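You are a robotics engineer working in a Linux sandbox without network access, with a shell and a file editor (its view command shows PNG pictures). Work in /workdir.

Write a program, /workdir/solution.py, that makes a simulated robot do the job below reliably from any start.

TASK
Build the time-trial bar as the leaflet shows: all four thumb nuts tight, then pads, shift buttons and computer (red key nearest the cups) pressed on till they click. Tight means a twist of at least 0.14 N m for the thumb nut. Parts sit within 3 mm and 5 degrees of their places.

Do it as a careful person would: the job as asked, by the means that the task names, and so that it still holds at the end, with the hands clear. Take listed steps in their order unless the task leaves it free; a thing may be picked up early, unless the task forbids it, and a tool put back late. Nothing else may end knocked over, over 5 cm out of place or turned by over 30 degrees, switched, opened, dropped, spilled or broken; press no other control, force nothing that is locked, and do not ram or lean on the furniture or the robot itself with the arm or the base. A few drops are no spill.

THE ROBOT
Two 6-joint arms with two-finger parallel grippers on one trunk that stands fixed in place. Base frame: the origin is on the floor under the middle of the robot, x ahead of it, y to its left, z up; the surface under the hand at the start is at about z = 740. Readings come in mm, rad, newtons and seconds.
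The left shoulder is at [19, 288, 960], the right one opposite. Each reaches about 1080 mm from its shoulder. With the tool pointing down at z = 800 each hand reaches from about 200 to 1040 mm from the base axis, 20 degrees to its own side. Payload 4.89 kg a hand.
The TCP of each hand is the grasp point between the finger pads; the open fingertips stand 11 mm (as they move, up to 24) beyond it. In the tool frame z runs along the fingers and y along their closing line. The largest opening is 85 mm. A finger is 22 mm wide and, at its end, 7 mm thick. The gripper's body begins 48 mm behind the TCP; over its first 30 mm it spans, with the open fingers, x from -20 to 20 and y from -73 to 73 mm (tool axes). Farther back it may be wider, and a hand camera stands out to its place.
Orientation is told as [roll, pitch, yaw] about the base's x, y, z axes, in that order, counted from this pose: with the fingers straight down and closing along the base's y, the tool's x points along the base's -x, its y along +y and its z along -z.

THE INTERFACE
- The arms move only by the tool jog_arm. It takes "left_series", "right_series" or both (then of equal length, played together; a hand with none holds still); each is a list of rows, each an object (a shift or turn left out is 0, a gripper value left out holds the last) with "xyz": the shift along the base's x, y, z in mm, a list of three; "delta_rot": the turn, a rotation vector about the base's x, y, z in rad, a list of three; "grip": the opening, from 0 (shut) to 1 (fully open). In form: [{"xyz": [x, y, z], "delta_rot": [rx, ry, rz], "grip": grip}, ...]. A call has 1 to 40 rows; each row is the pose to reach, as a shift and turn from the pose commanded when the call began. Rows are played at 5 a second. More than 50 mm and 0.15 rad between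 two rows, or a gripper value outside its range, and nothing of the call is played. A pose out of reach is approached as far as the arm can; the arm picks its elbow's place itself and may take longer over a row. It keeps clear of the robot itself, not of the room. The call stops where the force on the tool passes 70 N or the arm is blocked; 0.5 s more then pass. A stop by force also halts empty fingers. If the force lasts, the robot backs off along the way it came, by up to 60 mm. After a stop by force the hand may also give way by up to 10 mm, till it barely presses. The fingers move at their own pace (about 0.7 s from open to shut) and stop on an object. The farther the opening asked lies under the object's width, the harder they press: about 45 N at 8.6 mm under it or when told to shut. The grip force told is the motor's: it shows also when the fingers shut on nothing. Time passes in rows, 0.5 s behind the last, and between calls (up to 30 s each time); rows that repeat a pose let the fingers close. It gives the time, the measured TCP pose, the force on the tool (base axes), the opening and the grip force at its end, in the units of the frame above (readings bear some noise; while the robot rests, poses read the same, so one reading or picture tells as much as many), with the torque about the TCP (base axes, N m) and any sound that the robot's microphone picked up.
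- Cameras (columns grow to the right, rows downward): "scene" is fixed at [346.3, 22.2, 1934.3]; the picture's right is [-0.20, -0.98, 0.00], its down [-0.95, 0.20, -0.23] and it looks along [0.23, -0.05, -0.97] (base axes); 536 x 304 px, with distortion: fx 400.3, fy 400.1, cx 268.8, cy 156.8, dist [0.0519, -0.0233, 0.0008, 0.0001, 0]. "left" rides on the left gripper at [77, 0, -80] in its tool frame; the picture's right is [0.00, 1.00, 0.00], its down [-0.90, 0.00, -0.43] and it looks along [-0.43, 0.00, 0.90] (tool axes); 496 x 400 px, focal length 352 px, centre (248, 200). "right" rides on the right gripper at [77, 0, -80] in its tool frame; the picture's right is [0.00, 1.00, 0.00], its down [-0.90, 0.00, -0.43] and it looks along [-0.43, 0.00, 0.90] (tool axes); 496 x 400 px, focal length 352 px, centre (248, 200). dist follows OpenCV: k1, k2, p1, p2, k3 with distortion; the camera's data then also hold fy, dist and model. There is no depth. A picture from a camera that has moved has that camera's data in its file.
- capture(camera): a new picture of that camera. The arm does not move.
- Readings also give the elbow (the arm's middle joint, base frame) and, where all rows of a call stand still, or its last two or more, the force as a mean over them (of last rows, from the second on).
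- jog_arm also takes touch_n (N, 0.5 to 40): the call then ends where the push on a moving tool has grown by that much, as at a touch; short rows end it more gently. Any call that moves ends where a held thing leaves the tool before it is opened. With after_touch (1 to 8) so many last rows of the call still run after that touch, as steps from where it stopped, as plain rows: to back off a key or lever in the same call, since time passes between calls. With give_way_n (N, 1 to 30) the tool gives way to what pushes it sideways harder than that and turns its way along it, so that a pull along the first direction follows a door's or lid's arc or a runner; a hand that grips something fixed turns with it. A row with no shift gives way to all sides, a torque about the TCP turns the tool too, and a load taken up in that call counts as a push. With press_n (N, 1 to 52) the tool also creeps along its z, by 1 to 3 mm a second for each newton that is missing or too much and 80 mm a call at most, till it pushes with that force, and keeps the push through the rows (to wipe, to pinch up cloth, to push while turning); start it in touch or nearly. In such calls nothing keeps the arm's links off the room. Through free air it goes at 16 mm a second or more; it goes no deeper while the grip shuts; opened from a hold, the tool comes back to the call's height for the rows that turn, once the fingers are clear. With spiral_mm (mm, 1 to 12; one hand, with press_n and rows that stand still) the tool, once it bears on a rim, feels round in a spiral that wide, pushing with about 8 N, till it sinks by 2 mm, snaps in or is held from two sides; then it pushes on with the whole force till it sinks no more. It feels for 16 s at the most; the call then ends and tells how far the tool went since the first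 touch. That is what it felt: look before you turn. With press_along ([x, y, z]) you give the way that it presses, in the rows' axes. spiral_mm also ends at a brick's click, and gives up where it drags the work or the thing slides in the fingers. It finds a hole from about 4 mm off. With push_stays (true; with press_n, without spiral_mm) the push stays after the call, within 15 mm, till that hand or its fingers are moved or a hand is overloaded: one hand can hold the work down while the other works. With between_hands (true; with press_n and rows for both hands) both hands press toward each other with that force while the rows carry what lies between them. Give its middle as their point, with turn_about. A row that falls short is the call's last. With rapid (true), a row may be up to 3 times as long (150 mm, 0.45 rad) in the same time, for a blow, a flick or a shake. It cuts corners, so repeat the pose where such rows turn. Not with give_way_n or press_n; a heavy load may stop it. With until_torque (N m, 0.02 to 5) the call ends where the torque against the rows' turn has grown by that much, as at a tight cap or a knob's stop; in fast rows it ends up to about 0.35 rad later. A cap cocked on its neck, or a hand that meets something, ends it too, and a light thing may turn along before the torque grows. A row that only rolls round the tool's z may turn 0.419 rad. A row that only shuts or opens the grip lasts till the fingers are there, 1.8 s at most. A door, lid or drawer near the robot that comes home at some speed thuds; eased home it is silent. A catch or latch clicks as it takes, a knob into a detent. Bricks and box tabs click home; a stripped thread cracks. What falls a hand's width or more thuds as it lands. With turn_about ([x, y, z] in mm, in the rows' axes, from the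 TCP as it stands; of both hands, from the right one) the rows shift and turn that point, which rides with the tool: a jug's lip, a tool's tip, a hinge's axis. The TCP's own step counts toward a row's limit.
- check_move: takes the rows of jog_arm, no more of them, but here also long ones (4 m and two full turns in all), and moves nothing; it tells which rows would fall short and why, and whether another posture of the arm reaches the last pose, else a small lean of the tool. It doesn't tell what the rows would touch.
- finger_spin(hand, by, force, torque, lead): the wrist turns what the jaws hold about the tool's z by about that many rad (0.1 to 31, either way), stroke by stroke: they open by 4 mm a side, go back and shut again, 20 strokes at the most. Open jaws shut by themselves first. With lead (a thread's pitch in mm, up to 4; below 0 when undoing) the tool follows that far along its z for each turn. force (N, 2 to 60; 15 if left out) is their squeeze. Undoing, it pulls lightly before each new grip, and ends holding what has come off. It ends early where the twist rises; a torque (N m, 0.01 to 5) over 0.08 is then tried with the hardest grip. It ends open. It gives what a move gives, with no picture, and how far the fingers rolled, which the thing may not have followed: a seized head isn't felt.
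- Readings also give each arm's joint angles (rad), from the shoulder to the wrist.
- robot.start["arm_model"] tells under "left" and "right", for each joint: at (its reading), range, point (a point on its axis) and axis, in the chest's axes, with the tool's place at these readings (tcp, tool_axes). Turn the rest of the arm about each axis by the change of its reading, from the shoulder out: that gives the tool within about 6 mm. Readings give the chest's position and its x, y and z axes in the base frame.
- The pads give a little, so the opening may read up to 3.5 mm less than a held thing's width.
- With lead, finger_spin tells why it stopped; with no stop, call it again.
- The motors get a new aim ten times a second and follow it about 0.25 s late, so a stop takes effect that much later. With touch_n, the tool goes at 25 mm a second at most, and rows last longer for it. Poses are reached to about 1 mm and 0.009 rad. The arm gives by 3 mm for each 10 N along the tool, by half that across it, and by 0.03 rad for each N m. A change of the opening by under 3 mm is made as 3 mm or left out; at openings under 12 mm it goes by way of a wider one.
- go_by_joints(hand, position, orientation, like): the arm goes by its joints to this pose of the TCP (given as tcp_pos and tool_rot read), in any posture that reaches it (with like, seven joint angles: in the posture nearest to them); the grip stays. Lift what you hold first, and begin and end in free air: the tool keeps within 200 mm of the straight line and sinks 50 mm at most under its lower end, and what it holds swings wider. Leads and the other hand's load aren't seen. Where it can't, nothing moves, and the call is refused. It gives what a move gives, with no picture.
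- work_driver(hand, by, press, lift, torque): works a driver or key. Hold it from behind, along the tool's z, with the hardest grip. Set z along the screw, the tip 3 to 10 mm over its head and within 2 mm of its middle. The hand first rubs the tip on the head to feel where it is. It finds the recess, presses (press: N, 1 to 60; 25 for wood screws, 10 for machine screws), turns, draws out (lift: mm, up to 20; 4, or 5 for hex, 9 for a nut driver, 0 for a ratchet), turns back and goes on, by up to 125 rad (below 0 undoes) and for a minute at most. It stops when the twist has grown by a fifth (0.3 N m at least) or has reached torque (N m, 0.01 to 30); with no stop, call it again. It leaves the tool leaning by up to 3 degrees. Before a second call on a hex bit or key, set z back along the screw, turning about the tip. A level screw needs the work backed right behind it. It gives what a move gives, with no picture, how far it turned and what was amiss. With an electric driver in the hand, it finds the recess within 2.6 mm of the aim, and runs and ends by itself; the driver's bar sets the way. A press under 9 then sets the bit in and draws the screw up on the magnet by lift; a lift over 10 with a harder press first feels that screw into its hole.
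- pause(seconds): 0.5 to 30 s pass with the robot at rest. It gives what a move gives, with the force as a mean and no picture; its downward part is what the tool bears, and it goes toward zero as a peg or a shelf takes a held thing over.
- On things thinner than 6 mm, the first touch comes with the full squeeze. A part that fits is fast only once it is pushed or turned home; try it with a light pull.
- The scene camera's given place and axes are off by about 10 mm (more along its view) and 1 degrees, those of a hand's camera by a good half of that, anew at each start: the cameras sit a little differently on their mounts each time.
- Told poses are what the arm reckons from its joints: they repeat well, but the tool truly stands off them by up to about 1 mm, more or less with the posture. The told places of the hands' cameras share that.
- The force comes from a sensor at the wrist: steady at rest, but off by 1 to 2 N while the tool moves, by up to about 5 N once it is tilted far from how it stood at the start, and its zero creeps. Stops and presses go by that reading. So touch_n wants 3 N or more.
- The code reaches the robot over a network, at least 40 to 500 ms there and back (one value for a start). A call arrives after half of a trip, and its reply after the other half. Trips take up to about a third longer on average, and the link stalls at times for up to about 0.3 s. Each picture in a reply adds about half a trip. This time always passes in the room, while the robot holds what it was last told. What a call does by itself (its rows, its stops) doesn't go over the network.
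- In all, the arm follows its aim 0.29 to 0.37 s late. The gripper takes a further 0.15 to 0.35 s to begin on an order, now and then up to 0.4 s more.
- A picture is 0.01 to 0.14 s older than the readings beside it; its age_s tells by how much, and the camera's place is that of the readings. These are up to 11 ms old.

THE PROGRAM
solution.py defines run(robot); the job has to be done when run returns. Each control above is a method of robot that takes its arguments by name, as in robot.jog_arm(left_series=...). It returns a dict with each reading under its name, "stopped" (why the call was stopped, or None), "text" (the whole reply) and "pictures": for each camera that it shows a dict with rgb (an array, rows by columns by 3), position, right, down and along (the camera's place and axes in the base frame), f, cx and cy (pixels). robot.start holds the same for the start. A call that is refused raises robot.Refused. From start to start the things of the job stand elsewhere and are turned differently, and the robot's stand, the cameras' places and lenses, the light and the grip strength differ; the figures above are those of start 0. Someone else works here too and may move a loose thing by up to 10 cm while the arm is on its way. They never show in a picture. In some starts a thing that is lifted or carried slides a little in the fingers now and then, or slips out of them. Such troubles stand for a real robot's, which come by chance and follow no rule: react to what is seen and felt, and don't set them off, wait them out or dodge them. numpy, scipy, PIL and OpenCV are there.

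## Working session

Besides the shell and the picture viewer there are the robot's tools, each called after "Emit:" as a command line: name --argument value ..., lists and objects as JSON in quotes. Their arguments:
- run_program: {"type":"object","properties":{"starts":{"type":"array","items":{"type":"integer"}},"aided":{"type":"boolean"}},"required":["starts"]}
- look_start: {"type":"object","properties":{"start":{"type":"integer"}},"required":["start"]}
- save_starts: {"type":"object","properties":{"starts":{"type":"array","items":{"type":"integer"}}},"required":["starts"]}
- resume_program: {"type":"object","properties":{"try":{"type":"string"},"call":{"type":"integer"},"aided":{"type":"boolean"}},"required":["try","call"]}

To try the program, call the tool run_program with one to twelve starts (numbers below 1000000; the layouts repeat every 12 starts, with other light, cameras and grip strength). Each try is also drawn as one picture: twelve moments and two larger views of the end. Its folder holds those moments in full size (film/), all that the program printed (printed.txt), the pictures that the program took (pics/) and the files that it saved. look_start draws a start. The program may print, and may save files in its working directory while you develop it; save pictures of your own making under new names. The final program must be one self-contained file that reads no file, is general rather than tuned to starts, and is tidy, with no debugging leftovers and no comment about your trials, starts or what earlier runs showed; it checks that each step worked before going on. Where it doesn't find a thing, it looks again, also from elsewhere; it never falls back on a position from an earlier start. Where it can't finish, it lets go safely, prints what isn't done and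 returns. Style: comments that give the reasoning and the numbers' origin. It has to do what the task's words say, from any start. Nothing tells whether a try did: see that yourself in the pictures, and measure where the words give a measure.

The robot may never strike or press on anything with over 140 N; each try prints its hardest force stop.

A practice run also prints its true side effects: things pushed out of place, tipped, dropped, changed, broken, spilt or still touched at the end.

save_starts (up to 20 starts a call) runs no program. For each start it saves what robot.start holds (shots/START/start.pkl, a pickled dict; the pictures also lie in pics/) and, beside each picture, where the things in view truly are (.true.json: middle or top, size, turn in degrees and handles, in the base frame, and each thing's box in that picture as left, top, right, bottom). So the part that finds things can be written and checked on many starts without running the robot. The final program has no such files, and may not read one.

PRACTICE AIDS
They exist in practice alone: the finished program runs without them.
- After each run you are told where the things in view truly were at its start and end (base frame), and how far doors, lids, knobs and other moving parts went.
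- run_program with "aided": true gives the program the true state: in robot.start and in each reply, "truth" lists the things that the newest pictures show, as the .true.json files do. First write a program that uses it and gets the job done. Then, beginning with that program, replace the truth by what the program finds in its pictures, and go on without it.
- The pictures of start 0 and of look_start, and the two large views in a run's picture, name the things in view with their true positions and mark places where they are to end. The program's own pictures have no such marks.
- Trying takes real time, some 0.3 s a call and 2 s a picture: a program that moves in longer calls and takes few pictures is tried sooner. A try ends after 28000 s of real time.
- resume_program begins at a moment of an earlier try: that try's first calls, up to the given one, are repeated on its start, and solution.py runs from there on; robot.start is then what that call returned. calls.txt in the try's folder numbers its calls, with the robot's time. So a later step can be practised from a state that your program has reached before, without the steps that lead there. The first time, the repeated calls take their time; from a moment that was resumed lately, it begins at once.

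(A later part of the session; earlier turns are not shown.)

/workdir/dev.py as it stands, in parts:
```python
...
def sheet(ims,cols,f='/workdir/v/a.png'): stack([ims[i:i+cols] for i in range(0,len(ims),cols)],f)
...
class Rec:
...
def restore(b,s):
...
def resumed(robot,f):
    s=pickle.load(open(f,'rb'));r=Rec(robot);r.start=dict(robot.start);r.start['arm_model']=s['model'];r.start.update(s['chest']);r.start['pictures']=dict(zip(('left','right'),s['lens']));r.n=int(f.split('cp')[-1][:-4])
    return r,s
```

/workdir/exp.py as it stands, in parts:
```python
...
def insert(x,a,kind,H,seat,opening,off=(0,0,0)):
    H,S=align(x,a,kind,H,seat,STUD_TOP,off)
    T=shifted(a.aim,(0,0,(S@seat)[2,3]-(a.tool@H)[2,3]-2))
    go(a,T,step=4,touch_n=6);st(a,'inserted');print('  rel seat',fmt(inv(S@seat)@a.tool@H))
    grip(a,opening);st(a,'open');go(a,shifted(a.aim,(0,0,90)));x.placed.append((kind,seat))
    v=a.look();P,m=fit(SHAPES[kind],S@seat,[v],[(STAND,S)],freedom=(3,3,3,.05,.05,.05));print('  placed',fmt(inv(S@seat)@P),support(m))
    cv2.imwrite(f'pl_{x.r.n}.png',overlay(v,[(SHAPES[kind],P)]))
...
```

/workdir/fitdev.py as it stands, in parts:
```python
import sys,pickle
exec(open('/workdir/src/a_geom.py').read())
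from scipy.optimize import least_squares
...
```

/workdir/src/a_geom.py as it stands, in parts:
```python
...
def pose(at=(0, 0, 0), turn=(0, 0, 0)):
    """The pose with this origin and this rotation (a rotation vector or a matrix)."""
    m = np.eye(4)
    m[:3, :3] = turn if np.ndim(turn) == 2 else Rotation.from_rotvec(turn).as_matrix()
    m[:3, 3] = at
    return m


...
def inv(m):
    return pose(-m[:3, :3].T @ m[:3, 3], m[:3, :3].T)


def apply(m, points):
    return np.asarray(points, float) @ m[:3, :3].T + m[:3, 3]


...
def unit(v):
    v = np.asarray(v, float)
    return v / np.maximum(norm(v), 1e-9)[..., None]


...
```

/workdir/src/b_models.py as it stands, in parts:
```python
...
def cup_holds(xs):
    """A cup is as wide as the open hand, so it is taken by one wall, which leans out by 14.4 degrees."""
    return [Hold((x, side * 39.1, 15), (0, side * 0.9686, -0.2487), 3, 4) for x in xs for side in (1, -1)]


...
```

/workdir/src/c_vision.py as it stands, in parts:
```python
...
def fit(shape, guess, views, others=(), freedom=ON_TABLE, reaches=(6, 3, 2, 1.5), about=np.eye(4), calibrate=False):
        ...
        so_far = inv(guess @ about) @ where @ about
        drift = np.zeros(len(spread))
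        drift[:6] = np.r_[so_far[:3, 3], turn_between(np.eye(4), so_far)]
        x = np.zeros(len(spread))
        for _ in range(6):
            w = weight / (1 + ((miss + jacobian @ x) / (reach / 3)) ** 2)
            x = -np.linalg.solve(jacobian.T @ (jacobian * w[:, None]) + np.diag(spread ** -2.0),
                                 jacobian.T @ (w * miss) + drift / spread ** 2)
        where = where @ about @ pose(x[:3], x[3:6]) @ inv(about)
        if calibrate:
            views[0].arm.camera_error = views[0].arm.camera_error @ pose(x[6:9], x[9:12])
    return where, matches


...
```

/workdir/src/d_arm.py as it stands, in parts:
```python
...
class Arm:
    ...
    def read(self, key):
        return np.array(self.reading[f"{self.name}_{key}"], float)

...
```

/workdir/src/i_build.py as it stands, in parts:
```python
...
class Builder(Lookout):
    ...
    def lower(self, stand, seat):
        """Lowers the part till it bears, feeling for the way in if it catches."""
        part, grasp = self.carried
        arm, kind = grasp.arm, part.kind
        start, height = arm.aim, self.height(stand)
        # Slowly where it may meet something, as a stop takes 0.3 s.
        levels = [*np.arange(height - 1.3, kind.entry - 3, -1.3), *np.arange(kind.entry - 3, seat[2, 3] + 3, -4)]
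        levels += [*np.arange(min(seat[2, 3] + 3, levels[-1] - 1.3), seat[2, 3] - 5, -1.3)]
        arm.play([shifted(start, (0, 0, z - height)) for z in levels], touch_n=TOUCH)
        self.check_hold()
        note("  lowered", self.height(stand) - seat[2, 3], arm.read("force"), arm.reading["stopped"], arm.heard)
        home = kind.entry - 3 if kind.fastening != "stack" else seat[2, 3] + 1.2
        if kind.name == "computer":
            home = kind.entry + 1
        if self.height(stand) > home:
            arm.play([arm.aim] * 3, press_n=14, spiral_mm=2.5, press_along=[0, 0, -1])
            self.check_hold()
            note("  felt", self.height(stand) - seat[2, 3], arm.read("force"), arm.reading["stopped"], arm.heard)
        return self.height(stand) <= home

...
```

```bash
cd /workdir/runs/016_start9; cat log.txt | cut -c1-220; ls
```

```text
[39 66s] stand right [600.52  14.87 740.01] [ 0.04  0.04 -0.06] [ 0.19 -5.09 -1.28] [ 0.43 -0.06  0.42] 0.83
[48 84s] stand left [599.92  13.78 740.08] [ 0.08 -0.01 -0.  ] [-3.45 -2.83 14.44] [ 0.16 -0.09  0.14] 0.84
[62 116s] room [-357.5 -965. ] [437.5 595. ] 2
[62 116s]   found red riser 0.79 [ 448.11 -174.6   740.33] [  0.04   0.01 142.63]
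[62 116s]   found red riser 0.77 [514.68  74.88 740.16] [-0.02 -0.01 66.31]
[62 116s]   found cup 0.68 [822.53 360.86 740.05] [-0.1  -0.05 68.89]
[62 116s]   found silver riser 0.67 [ 751.38 -469.84  739.93] [  0.02   0.01 177.72]
[62 116s]   found computer 0.67 [ 836.71 -373.93  739.71] [-0.01 -0.   21.86]
[62 116s]   found silver riser 0.67 [767.64 245.28 740.21] [ -0.    0.  124.6]
[62 116s]   found bridge 0.63 [711.25 -12.26 739.64] [0.03 0.33 2.18]
[62 116s]   found thumb nut 0.60 [ 713.16 -129.02  739.61] [0.01 0.01 3.02]
[62 116s]   found thumb nut 0.60 [ 444.1  -276.42  740.1 ] [-0.   -0.    3.71]
[62 116s]   found cup 0.60 [ 537.4  -284.9   740.24] [  0.05  -0.   174.34]
[62 116s]   found extension 0.59 [ 687.3  -255.46  739.77] [-0.02 -0.04 -5.93]
[62 116s]   found pad 0.59 [ 710.2  -356.06  739.64] [ 0.06  0.03 20.21]
[62 116s]   found thumb nut 0.57 [ 536.73 -203.77  740.49] [ 0.   -0.01 -5.11]
[62 116s]   found shift button 0.54 [512.13 -37.66 740.34] [-0.  -0.   2.7]
[62 116s]   found thumb nut 0.54 [516.68 150.39 740.58] [  0.    -0.01 -10.98]
[62 116s]   found extension 0.53 [558.28 298.29 739.91] [  0.09  -0.15 147.12]
[62 116s]   found shift button 0.53 [699.54 318.67 740.13] [-0.01  0.01 -1.62]
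[62 116s]   found pad 0.34 [656.54 123.27 740.48] [  0.11   0.07 170.01]
[64 134s]   confirm pad 0.63 [656.67 124.11 739.48] [  0.06   0.02 170.03]
[66 138s]   confirm pad 0.64 [656.43 123.59 739.32] [ -0.02   0.02 169.69]
[66 138s]   found pad 0.20 [ 591.66 -105.98  740.93] [-0.03 -0.01 89.86]
[69 150s]   confirm pad 0.41 [ 592.42 -107.08  741.01] [-0.03 -0.01 90.15]
[71 157s]   confirm pad 0.25 [ 592.05 -107.22  741.3 ] [-0.03 -0.01 90.04]
[71 157s] STEP red riser [ 0. 55. 80.]
[71 157s] set aside silver riser [767.64 245.28 740.21] [ -0.    0.  124.6] 10 True
[74 172s]   inspect silver riser 0.92 [-0.82 -0.1   0.1 ] [ 0.   -0.06 -0.02]
[74 172s]   take silver riser left hold[20.0, 0.0, 5.0] tilt 11.94 room 7.62 1
[77 180s]   gripped 28.00 58.4 [ 0.6 -0.1  0.1] [-0.22  0.2  -0.71] [-0.31  0.14 -0.13]
[81 191s]   set down [722.71 400.75 740.17] [   0.      0.09 -135.19]
[82 193s] set aside shift button [512.13 -37.66 740.34] [-0.  -0.   2.7] 3 True
[85 212s]   inspect shift button 0.96 [0.06 0.16 0.25] [  0.    -0.01 -10.89]
[85 212s]   take shift button right hold[0, 0, 15] tilt 0.01 room 7.50 1
[89 221s]   gripped 22.80 58.7 [0.5 0.  0.5] [-0.54  0.2   0.22] [-0.11  0.01  0.12]
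[93 229s]   set down [453.17 -49.81 740.49] [ 0.11 -0.12 -0.17]
[96 233s]   inspect red riser 0.99 [-0.08  0.22 -0.07] [-0.01 -0.06 -0.13]
[96 233s]   take red riser right hold[0.0, 0.0, 10.0] tilt 0.07 room 7.62 1
[99 241s]   gripped 28.00 58.7 [ 0.2 -0.4  0.3] [-0.02  0.34  0.31] [ 0.2  -0.06  0.03]
[102 246s]   held 0.93 1 [-0.11 -0.09  0.31] [-0.06  0.18  0.04]
[102 246s]   line up [ 0.38 -0.15 19.03] [-0.18 -0.21  0.23] stand [-0.48  0.22 -0.13] [-0.04 -0.04 -0.02]
[105 249s]   held 0.87 1 [ 0.09  0.01 -0.12] [-0.13  0.07 -0.03]
[105 249s]   line up [-0.02  0.01 -0.17] [ 0.08 -0.06  0.09] stand [-0.46  0.08  0.05] [-0.06 -0.08 -0.01]
[106 255s]   lowered -0.37 [ 0.8 -0.1  0.2] stopped in row 26 (right hand): the force on the tool changed by as much as was asked; the commanded pose now  
[107 256s]   let go [-0.39  0.05 -0.37] [0.14 0.   0.05]
[109 258s]   seated 0.99 [-0.18 -0.16  0.49] [-0.29  0.42  0.02]
[109 258s] STEP red riser [  0. -55.  80.]
[109 258s] set aside red riser [514.68  74.88 740.16] [-0.02 -0.01 66.31] 8 True
[112 277s]   inspect red riser 0.96 [-1.12 -0.21 -0.08] [ 0.02 -0.    0.07]
[112 277s]   take red riser left hold[-20.0, 0.0, 10.0] tilt 12.00 room 6.70 1
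[115 285s]   gripped 28.00 59.0 [ 0.2 -0.2  1.3] [ 0.08 -0.48 -0.14] [-0.14  0.08 -0.14]
[119 296s]   set down [452.76  69.73 740.01] [-0.17 -0.1  -0.32]
[122 308s]   inspect red riser 0.94 [-0.05 -0.05  0.29] [ 0.02  0.06 -0.05]
[122 308s]   take red riser left hold[0.0, 0.0, 10.0] tilt 0.06 room 7.62 1
[125 316s]   gripped 28.00 58.7 [0.5 0.  0.1] [ 0.42 -0.19 -0.36] [ 0.02  0.06 -0.09]
[128 321s]   held 0.89 1 [ 0.14 -0.08  0.2 ] [-0.06 -0.09  0.05]
[128 321s]   line up [-0.86 -0.37 18.1 ] [0.3  0.05 0.12] stand [0.5  0.07 0.45] [-0.04  0.18  0.06]
[130 322s]   held 0.85 1 [ 0.02 -0.01 -0.02] [-0.01 -0.01 -0.03]
[130 322s]   line up [0.31 0.21 0.3 ] [-0.06  0.01  0.22] stand [0.43 0.09 0.58] [-0.06  0.12  0.02]
[132 324s]   held 0.89 1 [ 0.02 -0.   -0.02] [0.01 0.04 0.01]
[132 324s]   line up [-0.04 -0.01  0.14] [0.28 0.16 0.1 ] stand [ 0.43 -0.    0.79] [-0.09  0.14  0.05]
[133 330s]   lowered -0.46 [ 0.5  0.5 -0.1] stopped in row 26 (left hand): the force on the tool changed by as much as was asked; the commanded pose now l 
[134 331s]   let go [ 0.27 -0.19 -0.46] [0.29 0.04 0.04]
[136 333s]   seated 0.93 [-0.03 -0.4  -0.21] [0.12 0.09 0.05]
[136 333s] STEP silver riser [  0.  55. 100.]
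[138 348s]   inspect silver riser 0.91 [ 0.56 -0.19  0.18] [-0.01 -0.02 -0.25]
[138 348s]   take silver riser left hold[0.0, 0.0, 5.0] tilt 0.02 room 7.62 1
[141 356s]   gripped 28.00 58.3 [-0.5  0.6  0.5] [-0.05  0.06  0.15] [ 0.18 -0.13  0.1 ]
[144 361s]   held 0.86 1 [ 0.34 -0.06 -0.16] [-0.23  0.2  -0.08]
[144 361s]   line up [ 0.68 -0.65 18.87] [-0.1  -0.06  0.24] stand [-0.61  0.09  0.34] [-0.05 -0.19 -0.05]
[148 365s]   held 0.88 1 [-0.08 -0.01  0.09] [-0.11 -0.05  0.1 ]
[148 365s]   line up [ 0.22 -0.09 -0.67] [-0.01 -0.25  0.04] stand [-0.53  0.23  0.4 ] [-0.05 -0.1  -0.02]
[149 370s]   lowered -0.67 [ 0.4 -0.4  0.5] stopped in row 21 (left hand): the force on the tool changed by as much as was asked; the commanded pose now l 
[150 372s]   let go [-0.49  0.11 -0.67] [-0.04 -0.16  0.01]
[152 373s]   seated 0.96 [0.05 0.27 0.01] [0.04 0.61 0.07]
[152 373s] STEP silver riser [  0. -55. 100.]
[155 391s]   inspect silver riser 0.98 [-0.23 -0.05 -0.04] [ 0.   -0.04 -0.05]
[155 391s]   take silver riser right hold[0.0, 0.0, 5.0] tilt 0.05 room 7.62 1
[158 399s]   gripped 28.00 59.0 [0.6 0.2 0.6] [-0.14 -0.   -0.27] [-0.02  0.24 -0.05]
[161 404s]   held 0.90 1 [ 0.07 -0.03 -0.12] [-0.05 -0.09  0.03]
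[161 404s]   line up [ 0.59  0.14 19.14] [-0.24  0.18 -0.05] stand [-0.48  0.1   0.06] [ 0.03 -0.05  0.05]
[163 406s]   held 0.90 1 [ 0.02 -0.01 -0.04] [-0.01 -0.01  0.02]
[163 406s]   line up [ 0.27  0.22 -0.58] [ 0.2  -0.17  0.11] stand [-0.33 -0.24  0.19] [ 0.03 -0.09  0.03]
[164 411s]   lowered -0.17 [ 0.4 -0.1  0.9] stopped in row 21 (right hand): the force on the tool changed by as much as was asked; the commanded pose now  
[165 413s]   let go [-0.39  0.14 -0.17] [ 0.24 -0.05  0.1 ]
[167 414s]   seated 1.00 [0.14 0.11 0.21] [-0.02  0.39  0.03]
[167 414s] STEP bridge [  0.   0. 110.]
[169 418s]   inspect bridge 0.86 [0.49 0.5  0.1 ] [ 0.01  0.12 -0.03]
[169 418s]   take bridge right hold[45.0, 0.0, 4.0] tilt 0.12 room 7.70 1
[172 425s]   gripped 24.00 58.3 [-0.1  0.   0.1] [-0.29 -0.21 -0.46] [-0.02  0.05 -0.26]
[175 430s]   held 0.97 1 [-0.11 -0.04  0.01] [ 0.05 -0.39  0.25]
[175 430s]   line up [-0.49  0.05 19.1 ] [ 0.13 -0.4   0.01] stand [0.13 0.01 0.2 ] [0.01 0.1  0.01]
[177 431s]   held 0.97 1 [ 0.01 -0.01 -0.01] [ 0.01 -0.   -0.01]
[177 431s]   line up [-0.3   0.16  0.01] [ 0.09 -0.23  0.01] stand [ 0.64 -0.02  0.14] [ 0.01  0.21 -0.02]
[178 436s]   lowered -0.40 [ 0.2 -0.1  0.5] stopped in row 18 (right hand): the force on the tool changed by as much as was asked; the commanded pose now  
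[179 438s]   let go [ 0.27  0.14 -0.4 ] [ 0.01 -0.25 -0.05]
[181 440s]   seated 0.88 [-0.1   0.23 -0.24] [-0.03  0.34  0.05]
[181 440s] STEP extension [  0.  55. 118.]
[184 450s]   inspect extension 0.81 [-0.88 -0.23  1.13] [-0.05  0.04 -0.14]
[184 450s]   take extension left hold[38.0, 0.0, 6.0] tilt 0.06 room 7.62 1
[187 458s]   gripped 28.00 58.0 [ 0.  -0.2  0.6] [ 0.04 -0.    0.12] [-0.08  0.07 -0.04]
[190 466s]   held 0.81 1 [ 0.14 -0.09  0.07] [-0.03 -0.08 -0.03]
[190 466s]   line up [-0.59 -0.3  18.75] [-0.19  0.13  0.19] stand [0.16 0.03 0.09] [ 0.02  0.13 -0.02]
[196 472s]   held 0.80 1 [-0.04 -0.07 -0.01] [-0.08 -0.    0.07]
[196 472s]   line up [-0.08  0.26  0.45] [0.04 0.18 0.23] stand [ 0.6  -0.27  0.25] [ 0.07  0.14 -0.09]
[197 476s]   lowered 0.92 [0.6 0.7 0.6] stopped in row 16 (left hand): the force on the tool changed by as much as was asked; the commanded pose now l 
[198 478s]   let go [0.11 0.55 0.92] [0.07 0.14 0.16]
[200 480s]   seated 0.93 [-0.44  0.56  2.67] [-0.26  2.73  0.27]
[200 480s] STEP extension [  0. -55. 118.]
[203 490s]   inspect extension 0.95 [ 0.2  -0.13  0.36] [0.01 0.08 0.01]
[203 490s]   take extension right hold[38.0, 0.0, 6.0] tilt 0.09 room 7.62 1
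[206 498s]   gripped 28.00 59.2 [-1.4  0.4  5.9] [0.67 0.18 0.33] [-0.01 -0.08  0.09]
[209 503s]   held 0.82 1 [ 0.04  0.   -0.91] [ 0.01 -0.27 -0.05]
[209 503s]   line up [-0.31  0.2  20.2 ] [-0.02 -0.27  0.11] stand [ 0.29 -0.34 -0.39] [0.06 0.08 0.06]
[211 504s]   held 0.84 1 [ 0.01 -0.03 -0.11] [ 0.02 -0.13  0.04]
[211 504s]   line up [-0.64 -0.14  0.01] [ 0.14 -0.1   0.11] stand [ 0.66 -0.35  0.07] [0.02 0.15 0.07]
[217 511s]   held 0.84 1 [-0.01  0.01  0.06] [ 0.01  0.02 -0.  ]
[217 511s]   line up [ 0.32 -0.26 -0.39] [ 0.01 -0.05  0.15] stand [ 0.43 -0.51  0.  ] [0.02 0.17 0.08]
[219 512s]   held 0.83 1 [-0.02  0.01 -0.12] [ 0.03 -0.14 -0.01]
[219 512s]   line up [ 0.31 -0.31  0.19] [ 0.15  0.1  -0.01] stand [0.46 0.02 0.07] [0.01 0.15 0.08]
[224 521s]   lowered 1.53 [ 0.1 -0.5  0.7] stopped in row 15 (right hand): the force on the tool changed by as much as was asked; the commanded pose now  
[225 529s]   felt 1.23 [ 1.2 -0.4  0.9] stopped in row 3 (right hand): it sank and bears again, or is held from two sides; the commanded pose is now t 
[227 531s]   held 0.82 1 [-0.03 -0.05 -0.3 ] [ 0.02 -0.17  0.08]
[227 531s]   line up [-0.96  0.3   5.2 ] [ 0.35 -0.79 -1.22] stand [ 0.45 -0.35  0.14] [0.02 0.13 0.09]
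[231 535s]   held 0.82 1 [0.04 0.03 0.22] [ 0.02  0.15 -0.04]
[231 535s]   line up [-0.2   0.2  -0.12] [0.23 0.19 0.2 ] stand [ 0.34 -0.38  0.06] [0.03 0.16 0.06]
[232 539s]   lowered 1.51 [ 0.  -0.5  1.2] stopped in row 15 (right hand): the force on the tool changed by as much as was asked; the commanded pose now  
[233 546s]   felt 1.28 [0.2 0.8 0.4] stopped in row 3 (right hand): it sank and bears again, or is held from two sides; the commanded pose is now t 
[235 548s]   held 0.84 1 [-0.06  0.01  0.07] [ 0.05 -0.02  0.02]
[235 548s]   line up [-0.88  0.08  5.3 ] [ 0.84 -0.16 -0.98] stand [ 0.38 -0.41 -0.08] [0.02 0.12 0.06]
[241 554s]   held 0.83 1 [0.05 0.   0.06] [ 0.01  0.04 -0.  ]
[241 554s]   line up [-0.87  0.1  -0.74] [ 0.01 -0.01 -0.1 ] stand [ 0.64 -0.47 -0.08] [0.01 0.16 0.08]
[244 557s]   held 0.82 1 [-0.02  0.   -0.12] [ 0.02 -0.07 -0.  ]
[244 557s]   line up [-0.09  0.08 -0.06] [-0.13  0.18 -0.13] stand [ 0.45 -0.37 -0.04] [0.03 0.13 0.06]
[245 561s]   lowered 1.50 [ 0.1 -1.   1. ] stopped in row 15 (right hand): the force on the tool changed by as much as was asked; the commanded pose now  
[246 568s]   felt 1.16 [-0.1 -0.9  1.5] stopped in row 3 (right hand): it sank and bears again, or is held from two sides; the commanded pose is now t 
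[247 569s]   let go [-0.85  0.43  1.16] [-0.02 -0.4  -1.25]
[249 571s]   seated 0.93 [-0.83  0.33  4.22] [ 0.37  3.45 -1.23]
[249 571s] STEP cup [  0.  55. 130.]
[252 581s]   inspect cup 0.98 [-0.14 -0.39  0.02] [ 0.04 -0.07  0.05]
[252 581s]   take cup left hold[0.0, 39.0, 15.0] tilt 14.47 room 6.22 1
[255 588s]   gripped 2.80 54.0 [0.9 0.2 0.5] [-0.16 -0.1   0.43] [ 0.32  0.14 -0.21]
[258 594s]   held 0.98 1 [-0.07 -0.34 -0.18] [-0.15 -0.01 -0.01]
[258 594s]   line up [-1.28 -0.32 18.74] [ 0.13 -0.26 -0.07] stand [ 0.39 -0.29  0.31] [ 0.09  0.21 -0.04]
[260 595s]   held 1.00 1 [-0.11  0.01  0.09] [ 0. -0.  0.]
[260 595s]   line up [ 0.41 -0.38 -0.51] [-0.06  0.07  0.09] stand [ 0.77 -0.43  0.01] [ 0.1   0.23 -0.05]
[266 602s]   held 0.89 1 [-1.3   0.26  1.59] [0.07 0.03 0.01]
[266 602s]   line up [ 1.73 -0.98 -1.43] [-0.07 -0.03  0.13] stand [ 0.69 -0.18 -0.04] [ 0.09  0.2  -0.05]
[269 604s]   held 0.40 30 [-5.06  3.52 -1.2 ] [-0.8  -5.99 -0.54]
[269 604s]   state [599.64 115.19 923.1 ] [-165.67   -0.22 -179.87] 2.80 [ 1.2  0.8 -1.2]
[273 616s]   set down [452.8   70.77 738.34] [0.1  0.08 0.13]
[276 620s]   inspect cup 0.96 [-1.82  1.98  0.27] [ 0.17 -0.05 -0.03]
[276 620s]   take cup left hold[0.0, -39.0, 15.0] tilt 14.57 room 6.23 1
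[279 628s]   gripped 2.80 53.2 [-0.1 -0.4 -0.3] [ 0.14  0.43 -0.43] [-0.15  0.17  0.03]
[282 632s]   held 0.99 1 [-0.39  0.18 -0.1 ] [ 0.11 -0.18 -0.02]
[282 632s]   line up [-0.05 -0.28 18.91] [ 0.13 -0.18  0.15] stand [0.11 0.18 0.12] [-0.04  0.14 -0.08]
[284 634s]   held 1.00 1 [-0.1  -0.04  0.09] [-0.03  0.02  0.02]
[284 634s]   line up [ 0.02  0.4  -0.37] [ 0.01  0.05 -0.15] stand [ 0.29  0.08 -0.04] [-0.05  0.14 -0.07]
[286 636s]   held 1.00 1 [-1.23 -0.14  1.31] [ 0.18 -0.06  0.01]
[286 636s]   line up [ 1.11  0.94 -0.85] [-0.17 -0.06  0.14] stand [0.42 0.11 0.05] [-0.04  0.13 -0.05]
[292 642s]   held 0.51 30 [-9.5  -2.12  7.07] [ 0.74 -3.97  0.52]
[292 642s]   line up [10.78 13.17 -7.63] [-0.57 -3.6  -1.25] stand [0.17 0.24 0.04] [-0.06  0.09 -0.07]
[292 642s]   state [598.09  21.39 923.26] [ 165.17   -0.38 -179.75] 2.80 [-0.2  1.1 -0.8]
calls.txt
cp109.pkl
cp136.pkl
cp152.pkl
cp167.pkl
cp181.pkl
cp200.pkl
cp249.pkl
cp71.pkl
film
film.png
k0074_inspect.jpg
k0085_inspect.jpg
k0096_inspect.jpg
k0102_lineup.jpg
k0105_lineup.jpg
k0109_seated.jpg
k0112_inspect.jpg
k0122_inspect.jpg
k0128_lineup.jpg
k0130_lineup.jpg
k0132_lineup.jpg
k0136_seated.jpg
k0138_inspect.jpg
k0144_lineup.jpg
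k0148_lineup.jpg
k0152_seated.jpg
k0155_inspect.jpg
k0161_lineup.jpg
k0163_lineup.jpg
k0167_seated.jpg
k0169_inspect.jpg
k0175_lineup.jpg
k0177_lineup.jpg
k0181_seated.jpg
k0184_inspect.jpg
k0190_lineup.jpg
k0196_lineup.jpg
k0200_seated.jpg
k0203_inspect.jpg
k0209_lineup.jpg
k0211_lineup.jpg
k0217_lineup.jpg
k0219_lineup.jpg
k0227_lineup.jpg
k0231_lineup.jpg
k0235_lineup.jpg
k0241_lineup.jpg
k0244_lineup.jpg
k0249_seated.jpg
k0252_inspect.jpg
k0258_lineup.jpg
k0260_lineup.jpg
k0266_lineup.jpg
k0269_badhold.jpg
k0276_inspect.jpg
k0282_lineup.jpg
k0284_lineup.jpg
k0286_lineup.jpg
k0292_lineup.jpg
log.txt
pics
printed.txt
solution.py
```

```bash
cd /workdir; python - <<'E'
from dev import *
d='runs/016_start9/'
ims=[cv2.imread(d+f) for f in ['k0282_lineup.jpg','k0284_lineup.jpg','k0286_lineup.jpg','k0292_lineup.jpg']]
sheet(ims,2)
E
sed -n 278,294p runs/016_start9/calls.txt | cut -c1-250
```

```text
278 626.2 s jog_arm
279 627.8 s jog_arm
280 629.7 s jog_arm
281 632.4 s jog_arm
282 632.5 s capture
283 633.9 s jog_arm
284 634.1 s capture
285 635.6 s jog_arm
286 635.7 s capture
287 637.1 s jog_arm
288 638.4 s jog_arm
289 639.6 s jog_arm
290 640.9 s jog_arm
291 642.1 s jog_arm
292 642.3 s capture
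293 644.4 s jog_arm
294 649.5 s jog_arm
```

View /workdir/v/a.png

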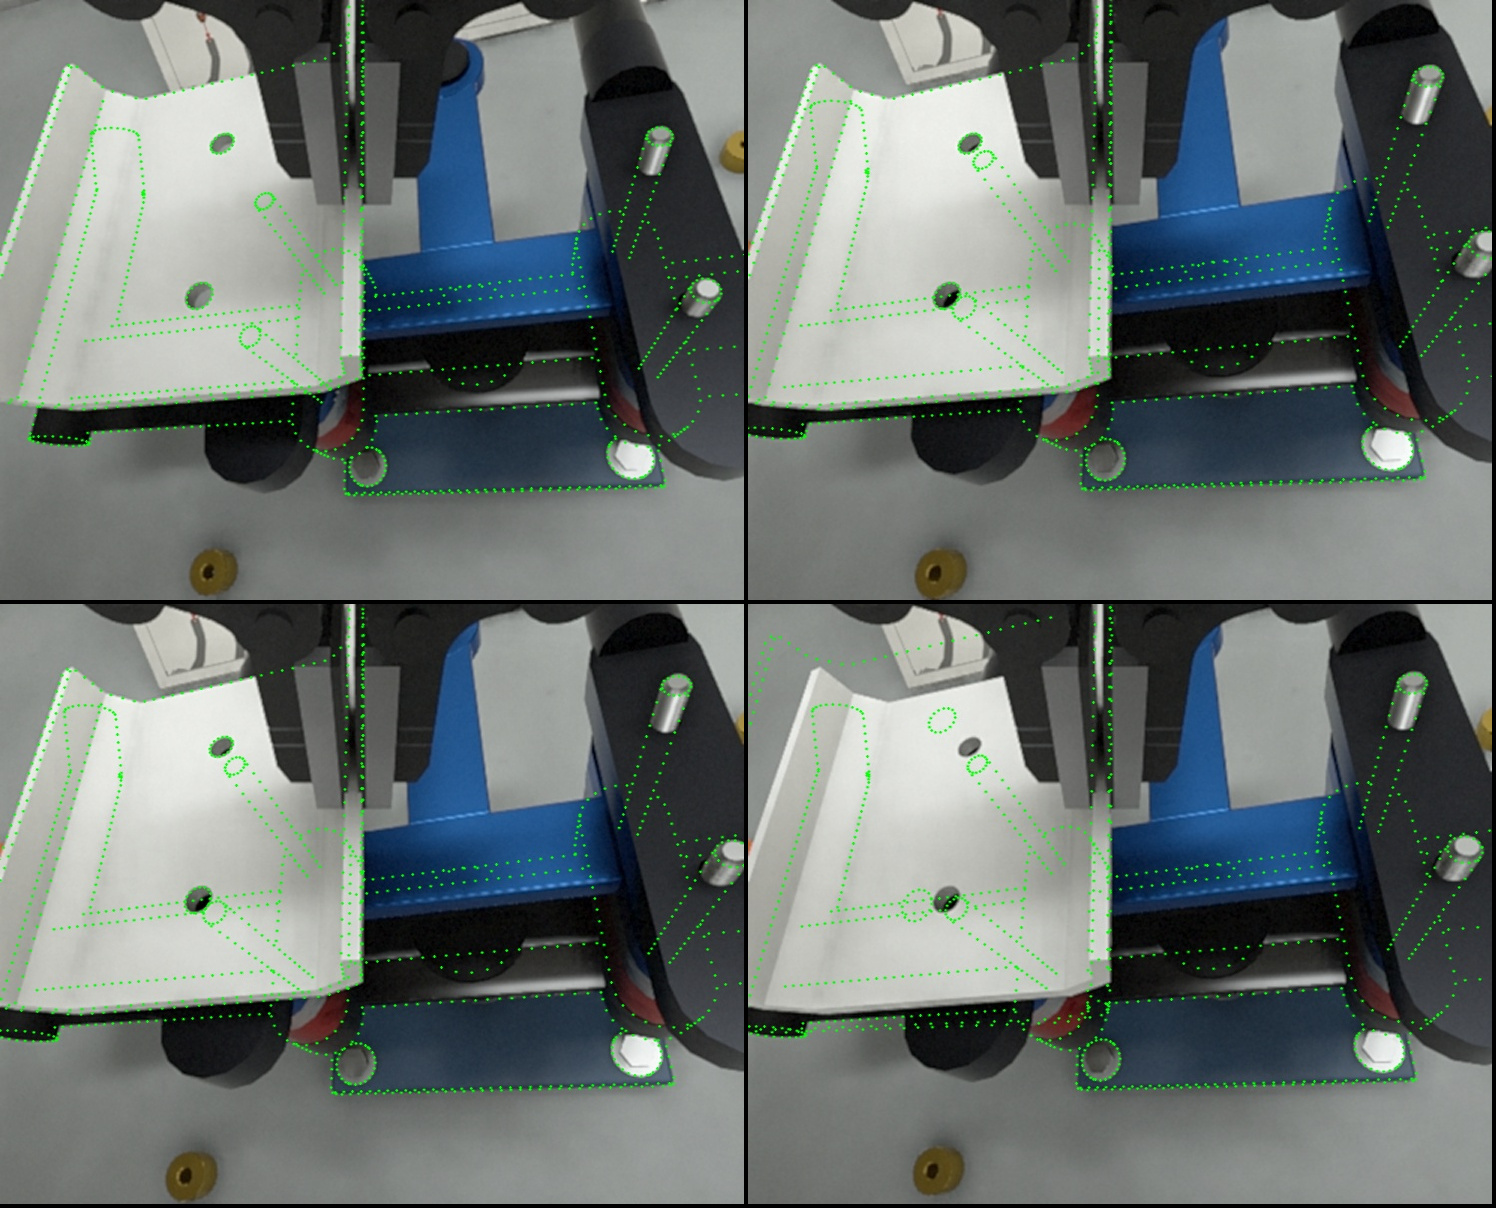

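```bash
cd /workdir; python - <<'E'
import re
s=open('src/c_vision.py').read()
s=s.replace("        where = where @ about @ pose(x[:3], x[3:6]) @ inv(about)\n","        where = squared(where @ about @ pose(x[:3], x[3:6]) @ inv(about))\n")
open('src/c_vision.py','w').write(s)
s=open('src/a_geom.py').read()
s=s.replace('''def apply(m, points):''','''def squared(m):
    """The pose with its axes made square again; rounding errors grow fast in repeated products."""
    return pose(m[:3, 3], Rotation.from_matrix(m[:3, :3]).as_matrix())


def apply(m, points):''')
open('src/a_geom.py','w').write(s)
s=open('src/b_models.py').read()
s=s.replace("(0, side * 0.9686, -0.2487), 3, 4)","unit((0, side, -0.257)), 3, 4)")
open('src/b_models.py','w').write(s)
s=open('src/i_build.py').read()
s=s.replace("seat[2, 3] + 1.2","seat[2, 3] + 3")
open('src/i_build.py','w').write(s)
E
python - <<'E'
from dev import *
ims=[]
for n in (8,10,0,1):
    im=cv2.imread(f'/workdir/v/c{n}.png');ims.append(im[100:440,:600])
sheet([cv2.resize(i,None,fx=1.3,fy=1.3) for i in ims],2)
E
```

```text
(no output)
```

View /workdir/v/a.png

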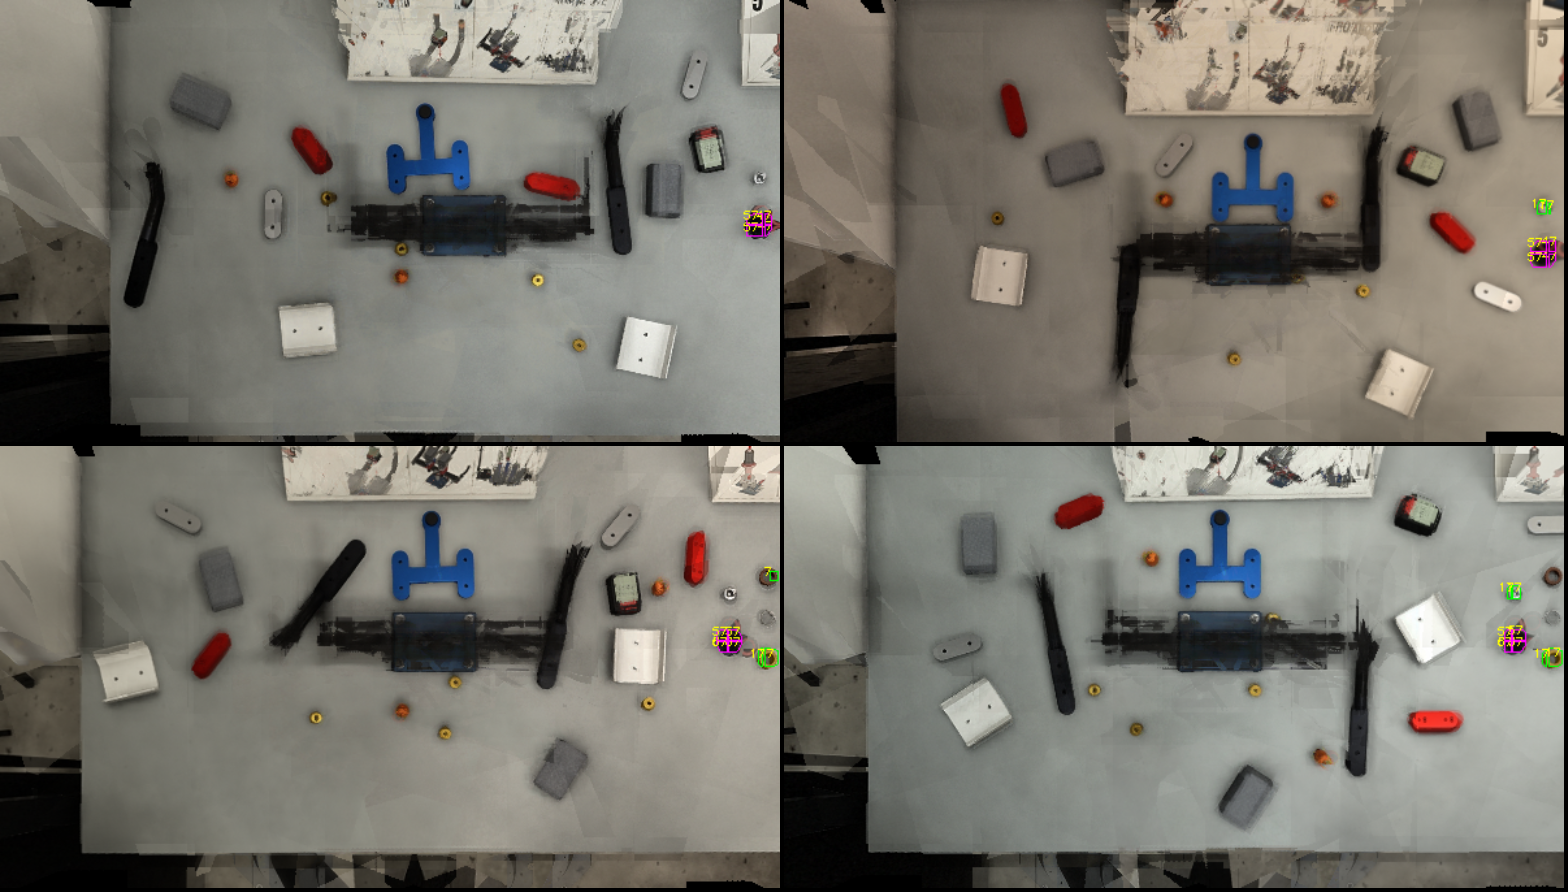

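```bash
cd /workdir; cat > t30.py <<'E'
import faulthandler,sys;faulthandler.dump_traceback_later(50,exit=True)
sys.argv=['x','0']
exec(open('t29.py').read())
E
python -u t30.py 2>&1 | tail -20
```

```text
== 0
   aside silver riser [211. 434.] 8 ('left', [0.0, 0.0, 5.0], 12, 7.6, 1) 0.6
   aside extension [ -20. -198.] 14 ('right', [172.0, 0.0, 70.0], 0, 7.6, 3) 4.5
   aside extension [121. 160.] 14 ('left', [172.0, 0.0, 70.0], 0, 7.6, 3) 11.3
Timeout (0:00:50)!
Thread 0x00007fa6034ba780 (most recent call first):
  <invalid frame>
```

Emit:
resume_program --try "runs/016_start9" --call 1

```text
start 9: the program crashed; ended at 3 s after 0 calls; force stops 0; side effects: none; picture: runs/017_start9/film.png
truly, at the start (base frame, mm): tall red riser middle [514.0, 75.0, 750.0], turned -24.0 degrees; tall red riser middle [448.0, -175.0, 750.0], turned -127.0 degrees; short silver riser middle [768.0, 246.0, 745.0], turned -145.0 degrees; short silver riser middle [751.0, -470.0, 745.0], turned 88.0 degrees; blue bridge middle [744.0, -10.0, 746.0], turned -88.0 degrees; bar extension middle [505.0, 334.0, 782.0], turned 57.0 degrees; bar extension middle [750.0, -262.0, 782.0], turned -96.0 degrees; white arm cup middle [823.0, 362.0, 750.0], turned 159.0 degrees; white arm cup middle [537.0, -285.0, 750.0], turned -96.0 degrees; thumb nut middle [517.0, 151.0, 746.0], turned 8.0 degrees; thumb nut middle [536.0, -204.0, 746.0], turned 23.0 degrees; grey arm pad middle [657.0, 125.0, 750.0], turned -100.0 degrees; orange shift button middle [700.0, 320.0, 752.0], turned -66.0 degrees; thumb nut middle [444.0, -277.0, 746.0], turned 28.0 degrees; thumb nut middle [713.0, -128.0, 746.0], turned -8.0 degrees; grey arm pad middle [710.0, -356.0, 750.0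], turned -70.0 degrees
truly, at the end (base frame, mm): tall red riser middle [514.0, 75.0, 750.0], turned -24.0 degrees; tall red riser middle [448.0, -175.0, 750.0], turned -127.0 degrees; short silver riser middle [768.0, 246.0, 745.0], turned -145.0 degrees; short silver riser middle [751.0, -470.0, 745.0], turned 88.0 degrees; blue bridge middle [744.0, -10.0, 746.0], turned -88.0 degrees; bar extension middle [505.0, 334.0, 782.0], turned 57.0 degrees; bar extension middle [750.0, -262.0, 782.0], turned -96.0 degrees; white arm cup middle [823.0, 362.0, 750.0], turned 159.0 degrees; white arm cup middle [537.0, -285.0, 750.0], turned -96.0 degrees; thumb nut middle [517.0, 151.0, 746.0], turned 8.0 degrees; thumb nut middle [536.0, -204.0, 746.0], turned 23.0 degrees; grey arm pad middle [657.0, 125.0, 750.0], turned -100.0 degrees; orange shift button middle [700.0, 320.0, 752.0], turned -66.0 degrees; thumb nut middle [444.0, -277.0, 746.0], turned 28.0 degrees; thumb nut middle [713.0, -128.0, 746.0], turned -8.0 degrees; grey arm pad middle [710.0, -356.0, 750.0], turned -70.0 degrees
Traceback (most recent call last):
  File "solution.py", line 5, in run
    dev.run(dev.Rec(robot))
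    ~~~~~~~^^^^^^^^^^^^^^^^
  File "/workdir/src/i_build.py", line 422, in run
    builder = Builder(robot)
  File "/workdir/src/i_build.py", line 68, in __init__
    super().__init__(robot)
    ~~~~~~~~~~~~~~~~^^^^^^^
  File "/workdir/src/h_look.py", line 26, in __init__
    self.arms = [Arm(robot, "left"), Arm(robot, "right")]
                 ~~~^^^^^^^^^^^^^^^
  File "/workdir/src/d_arm.py", line 19, in __init__
    self.lens = robot.start["pictures"][name]
                ~~~~~~~~~~~~~~~~~~~~~~~^^^^^^
KeyError: 'left'
```

```bash
cd /workdir; cat > solution.py <<'E'
import sys
sys.path.insert(0,'/workdir')
import dev
def run(robot):
    dev.main(robot)
E
cat >> dev.py <<'E'
def main(robot):
    if 'left' in (robot.start.get('pictures') or {}) and 'scene' in robot.start['pictures']: return run(Rec(robot))
    r,s=resumed(robot,'/workdir/'+open('/workdir/resume.txt').read().strip())
    def survey(b): restore(b,s)
    Builder.survey=survey
    run(r)
E
echo runs/016_start9/cp249.pkl > resume.txt; cat > t31.py <<'E'
import cProfile,pstats,sys,signal
sys.argv=['x','0']
def h(*a): raise KeyboardInterrupt
signal.signal(signal.SIGALRM,h);signal.alarm(60)
pr=cProfile.Profile();pr.enable()
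try: exec(open('t29.py').read())
except KeyboardInterrupt:
    import traceback;traceback.print_exc(limit=6)
pr.disable();pstats.Stats(pr).sort_stats('cumtime').print_stats(22)
E
python -u t31.py 2>&1 | cut -c1-170 | tail -55
```

```text
== 0
   aside silver riser [211. 434.] 8 ('left', [0.0, 0.0, 5.0], 12, 7.6, 1) 1.0
   aside extension [ -20. -198.] 14 ('right', [172.0, 0.0, 70.0], 0, 7.6, 3) 5.7
   aside extension [121. 160.] 14 ('left', [172.0, 0.0, 70.0], 0, 7.6, 3) 12.5
   aside cup [-55. 521.] 10 ('left', [0.0, 39.0, 15.0], 28, 5.3, 1) 1.4
Traceback (most recent call last):
  File "/workdir/t31.py", line 6, in <module>
    try: exec(open('t29.py').read())
         ~~~~^^^^^^^^^^^^^^^^^^^^^^^
  File "<string>", line 17, in <module>
  File "/workdir/src/i_build.py", line 102, in will_be_free
    return self.seating_grasp(part, part.kind.seats[0], spaces, where) is not None
           ~~~~~~~~~~~~~~~~~~^^^^^^^^^^^^^^^^^^^^^^^^^^^^^^^^^^^^^^^^^
  File "/workdir/src/i_build.py", line 94, in seating_grasp
    return best_grasp(spaces, part.kind, where, suits) if tilt_of(where) < 0.1 else None
           ~~~~~~~~~~^^^^^^^^^^^^^^^^^^^^^^^^^^^^^^^^^
  File "/workdir/src/i_build.py", line 57, in best_grasp
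    grasp = plan_grasp(space, kind, where, tool, hold)
  File "/workdir/src/i_build.py", line 36, in plan_grasp
    room = min(with_part.room([tool], hand) + 0.5, space.room([tool], hand), space.room([tool], Load(hold.width)))
                                                                             ~~~~~~~~~~^^^^^^^^^^^^^^^^^^^^^^^^^^
KeyboardInterrupt
         42115233 function calls (42089477 primitive calls) in 60.001 seconds

   Ordered by: cumulative time
   List reduced from 2415 to 22 due to restriction <22>

   ncalls  tottime  percall  cumtime  percall filename:lineno(function)
    410/1    0.003    0.000   59.999   59.999 {built-in method builtins.exec}
       71    0.017    0.000   57.980    0.817 /workdir/src/i_build.py:45(best_grasp)
      596    0.011    0.000   54.900    0.092 /workdir/src/i_build.py:28(plan_grasp)
      605    0.049    0.000   52.710    0.087 /workdir/src/f_plan.py:82(way_out)
    10865    0.139    0.000   51.924    0.005 /workdir/src/f_plan.py:79(straight)
       67    0.000    0.000   46.598    0.695 /workdir/src/i_build.py:99(will_be_free)
       67    0.001    0.000   46.594    0.695 /workdir/src/i_build.py:89(seating_grasp)
17075/7763    0.011    0.000   41.750    0.005 {built-in method builtins.all}
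    13400    0.011    0.000   41.744    0.003 /workdir/src/f_plan.py:91(<genexpr>)
    22370    6.453    0.000   40.740    0.002 /workdir/src/f_plan.py:34(room_around)
    12949    0.077    0.000   37.774    0.003 /workdir/src/f_plan.py:62(room)
  4429057   22.653    0.000   22.653    0.000 {method 'reduce' of 'numpy.ufunc' objects}
        4    0.001    0.000   20.669    5.167 <string>:8(aside)
     8292    0.068    0.000   12.984    0.002 /workdir/src/f_plan.py:66(posture)
    21278    5.209    0.000   12.583    0.001 /workdir/src/a_geom.py:186(distance)
        4    0.021    0.005    9.185    2.296 /workdir/src/i_build.py:104(spots)
     8381    0.828    0.000    8.466    0.001 /workdir/src/d_arm.py:65(solve)
   999432    0.289    0.000    5.825    0.000 {method 'max' of 'numpy.ndarray' objects}
   933418    0.283    0.000    5.308    0.000 {method 'min' of 'numpy.ndarray' objects}
```

Emit:
resume_program --try "runs/016_start9" --call 249

```text
start 9: the program crashed; ended at 1133 s after 116 calls; force stops 0; side effects: tt nut11 is still touched; picture: runs/018_start9/film.png
truly, at the start (base frame, mm): tall red riser middle [514.0, 75.0, 750.0], turned -24.0 degrees; tall red riser middle [448.0, -175.0, 750.0], turned -127.0 degrees; short silver riser middle [768.0, 246.0, 745.0], turned -145.0 degrees; short silver riser middle [751.0, -470.0, 745.0], turned 88.0 degrees; blue bridge middle [744.0, -10.0, 746.0], turned -88.0 degrees; bar extension middle [505.0, 334.0, 782.0], turned 57.0 degrees; bar extension middle [750.0, -262.0, 782.0], turned -96.0 degrees; white arm cup middle [823.0, 362.0, 750.0], turned 159.0 degrees; white arm cup middle [537.0, -285.0, 750.0], turned -96.0 degrees; thumb nut middle [517.0, 151.0, 746.0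], turned 8.0 degrees; thumb nut middle [536.0, -204.0, 746.0], turned 23.0 degrees; grey arm pad middle [657.0, 125.0, 750.0], turned -100.0 degrees; orange shift button middle [700.0, 320.0, 752.0], turned -66.0 degrees; thumb nut middle [444.0, -277.0, 746.0], turned 28.0 degrees; thumb nut middle [713.0, -128.0, 746.0], turned -8.0 degrees; grey arm pad middle [710.0, -356.0, 750.0], turned -70.0 degrees
truly, at the end (base frame, mm): tall red riser middle [600.0, -41.0, 830.0], turned -90.0 degrees; short silver riser middle [600.0, -40.0, 845.0], turned 90.0 degrees; blue bridge middle [633.0, 15.0, 856.0], turned -90.0 degrees; bar extension middle [663.0, 70.0, 900.0], turned -90.0 degrees; bar extension middle [663.0, -41.0, 900.0], turned -91.0 degrees; white arm cup middle [601.0, 69.0, 880.0], turned 90.0 degrees; white arm cup middle [601.0, -41.0, 880.0], turned -89.0 degrees; thumb nut middle [578.0, 70.0, 880.0], turned 49.0 degrees; thumb nut middle [608.0, -63.0, 884.0], turned 149.0 degrees; grey arm pad middle [657.0, 125.0, 750.0], turned -100.0 degrees; orange shift button middle [700.0, 320.0, 752.0], turned -66.0 degrees; thumb nut middle [578.0, -40.0, 880.0], turned 51.0 degrees; thumb nut middle [617.0, 73.0, 954.0], turned 94.0 degrees; grey arm pad middle [710.0, -356.0, 750.0], turned -70.0 degrees; orange shift button middle [453.0, -50.0, 752.0], turned -102.0 degrees; bike computer middle [836.0, -374.0, 749.0], turned -68.0 degrees
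Trying again: a thumb nut doesn't come tight.
Trying again: a thumb nut doesn't come tight.
Traceback (most recent call last):
  File "solution.py", line 5, in run
    dev.main(robot)
    ~~~~~~~~^^^^^^^
  File "/workdir/dev.py", line 76, in main
    run(r)
    ~~~^^^
  File "/workdir/src/i_build.py", line 424, in run
    builder.build()
    ~~~~~~~~~~~~~^^
  File "/workdir/src/i_build.py", line 418, in build
    self.fill(kind, seat)
    ~~~~~~~~~^^^^^^^^^^^^
  File "/workdir/src/i_build.py", line 403, in fill
    if self.mount(kind, seat):
       ~~~~~~~~~~^^^^^^^^^^^^
  File "/workdir/src/i_build.py", line 378, in mount
    self.hunt(scene.missing(kind)[0])
              ~~~~~~~~~~~~~~~~~~~^^^
IndexError: list index out of range
```

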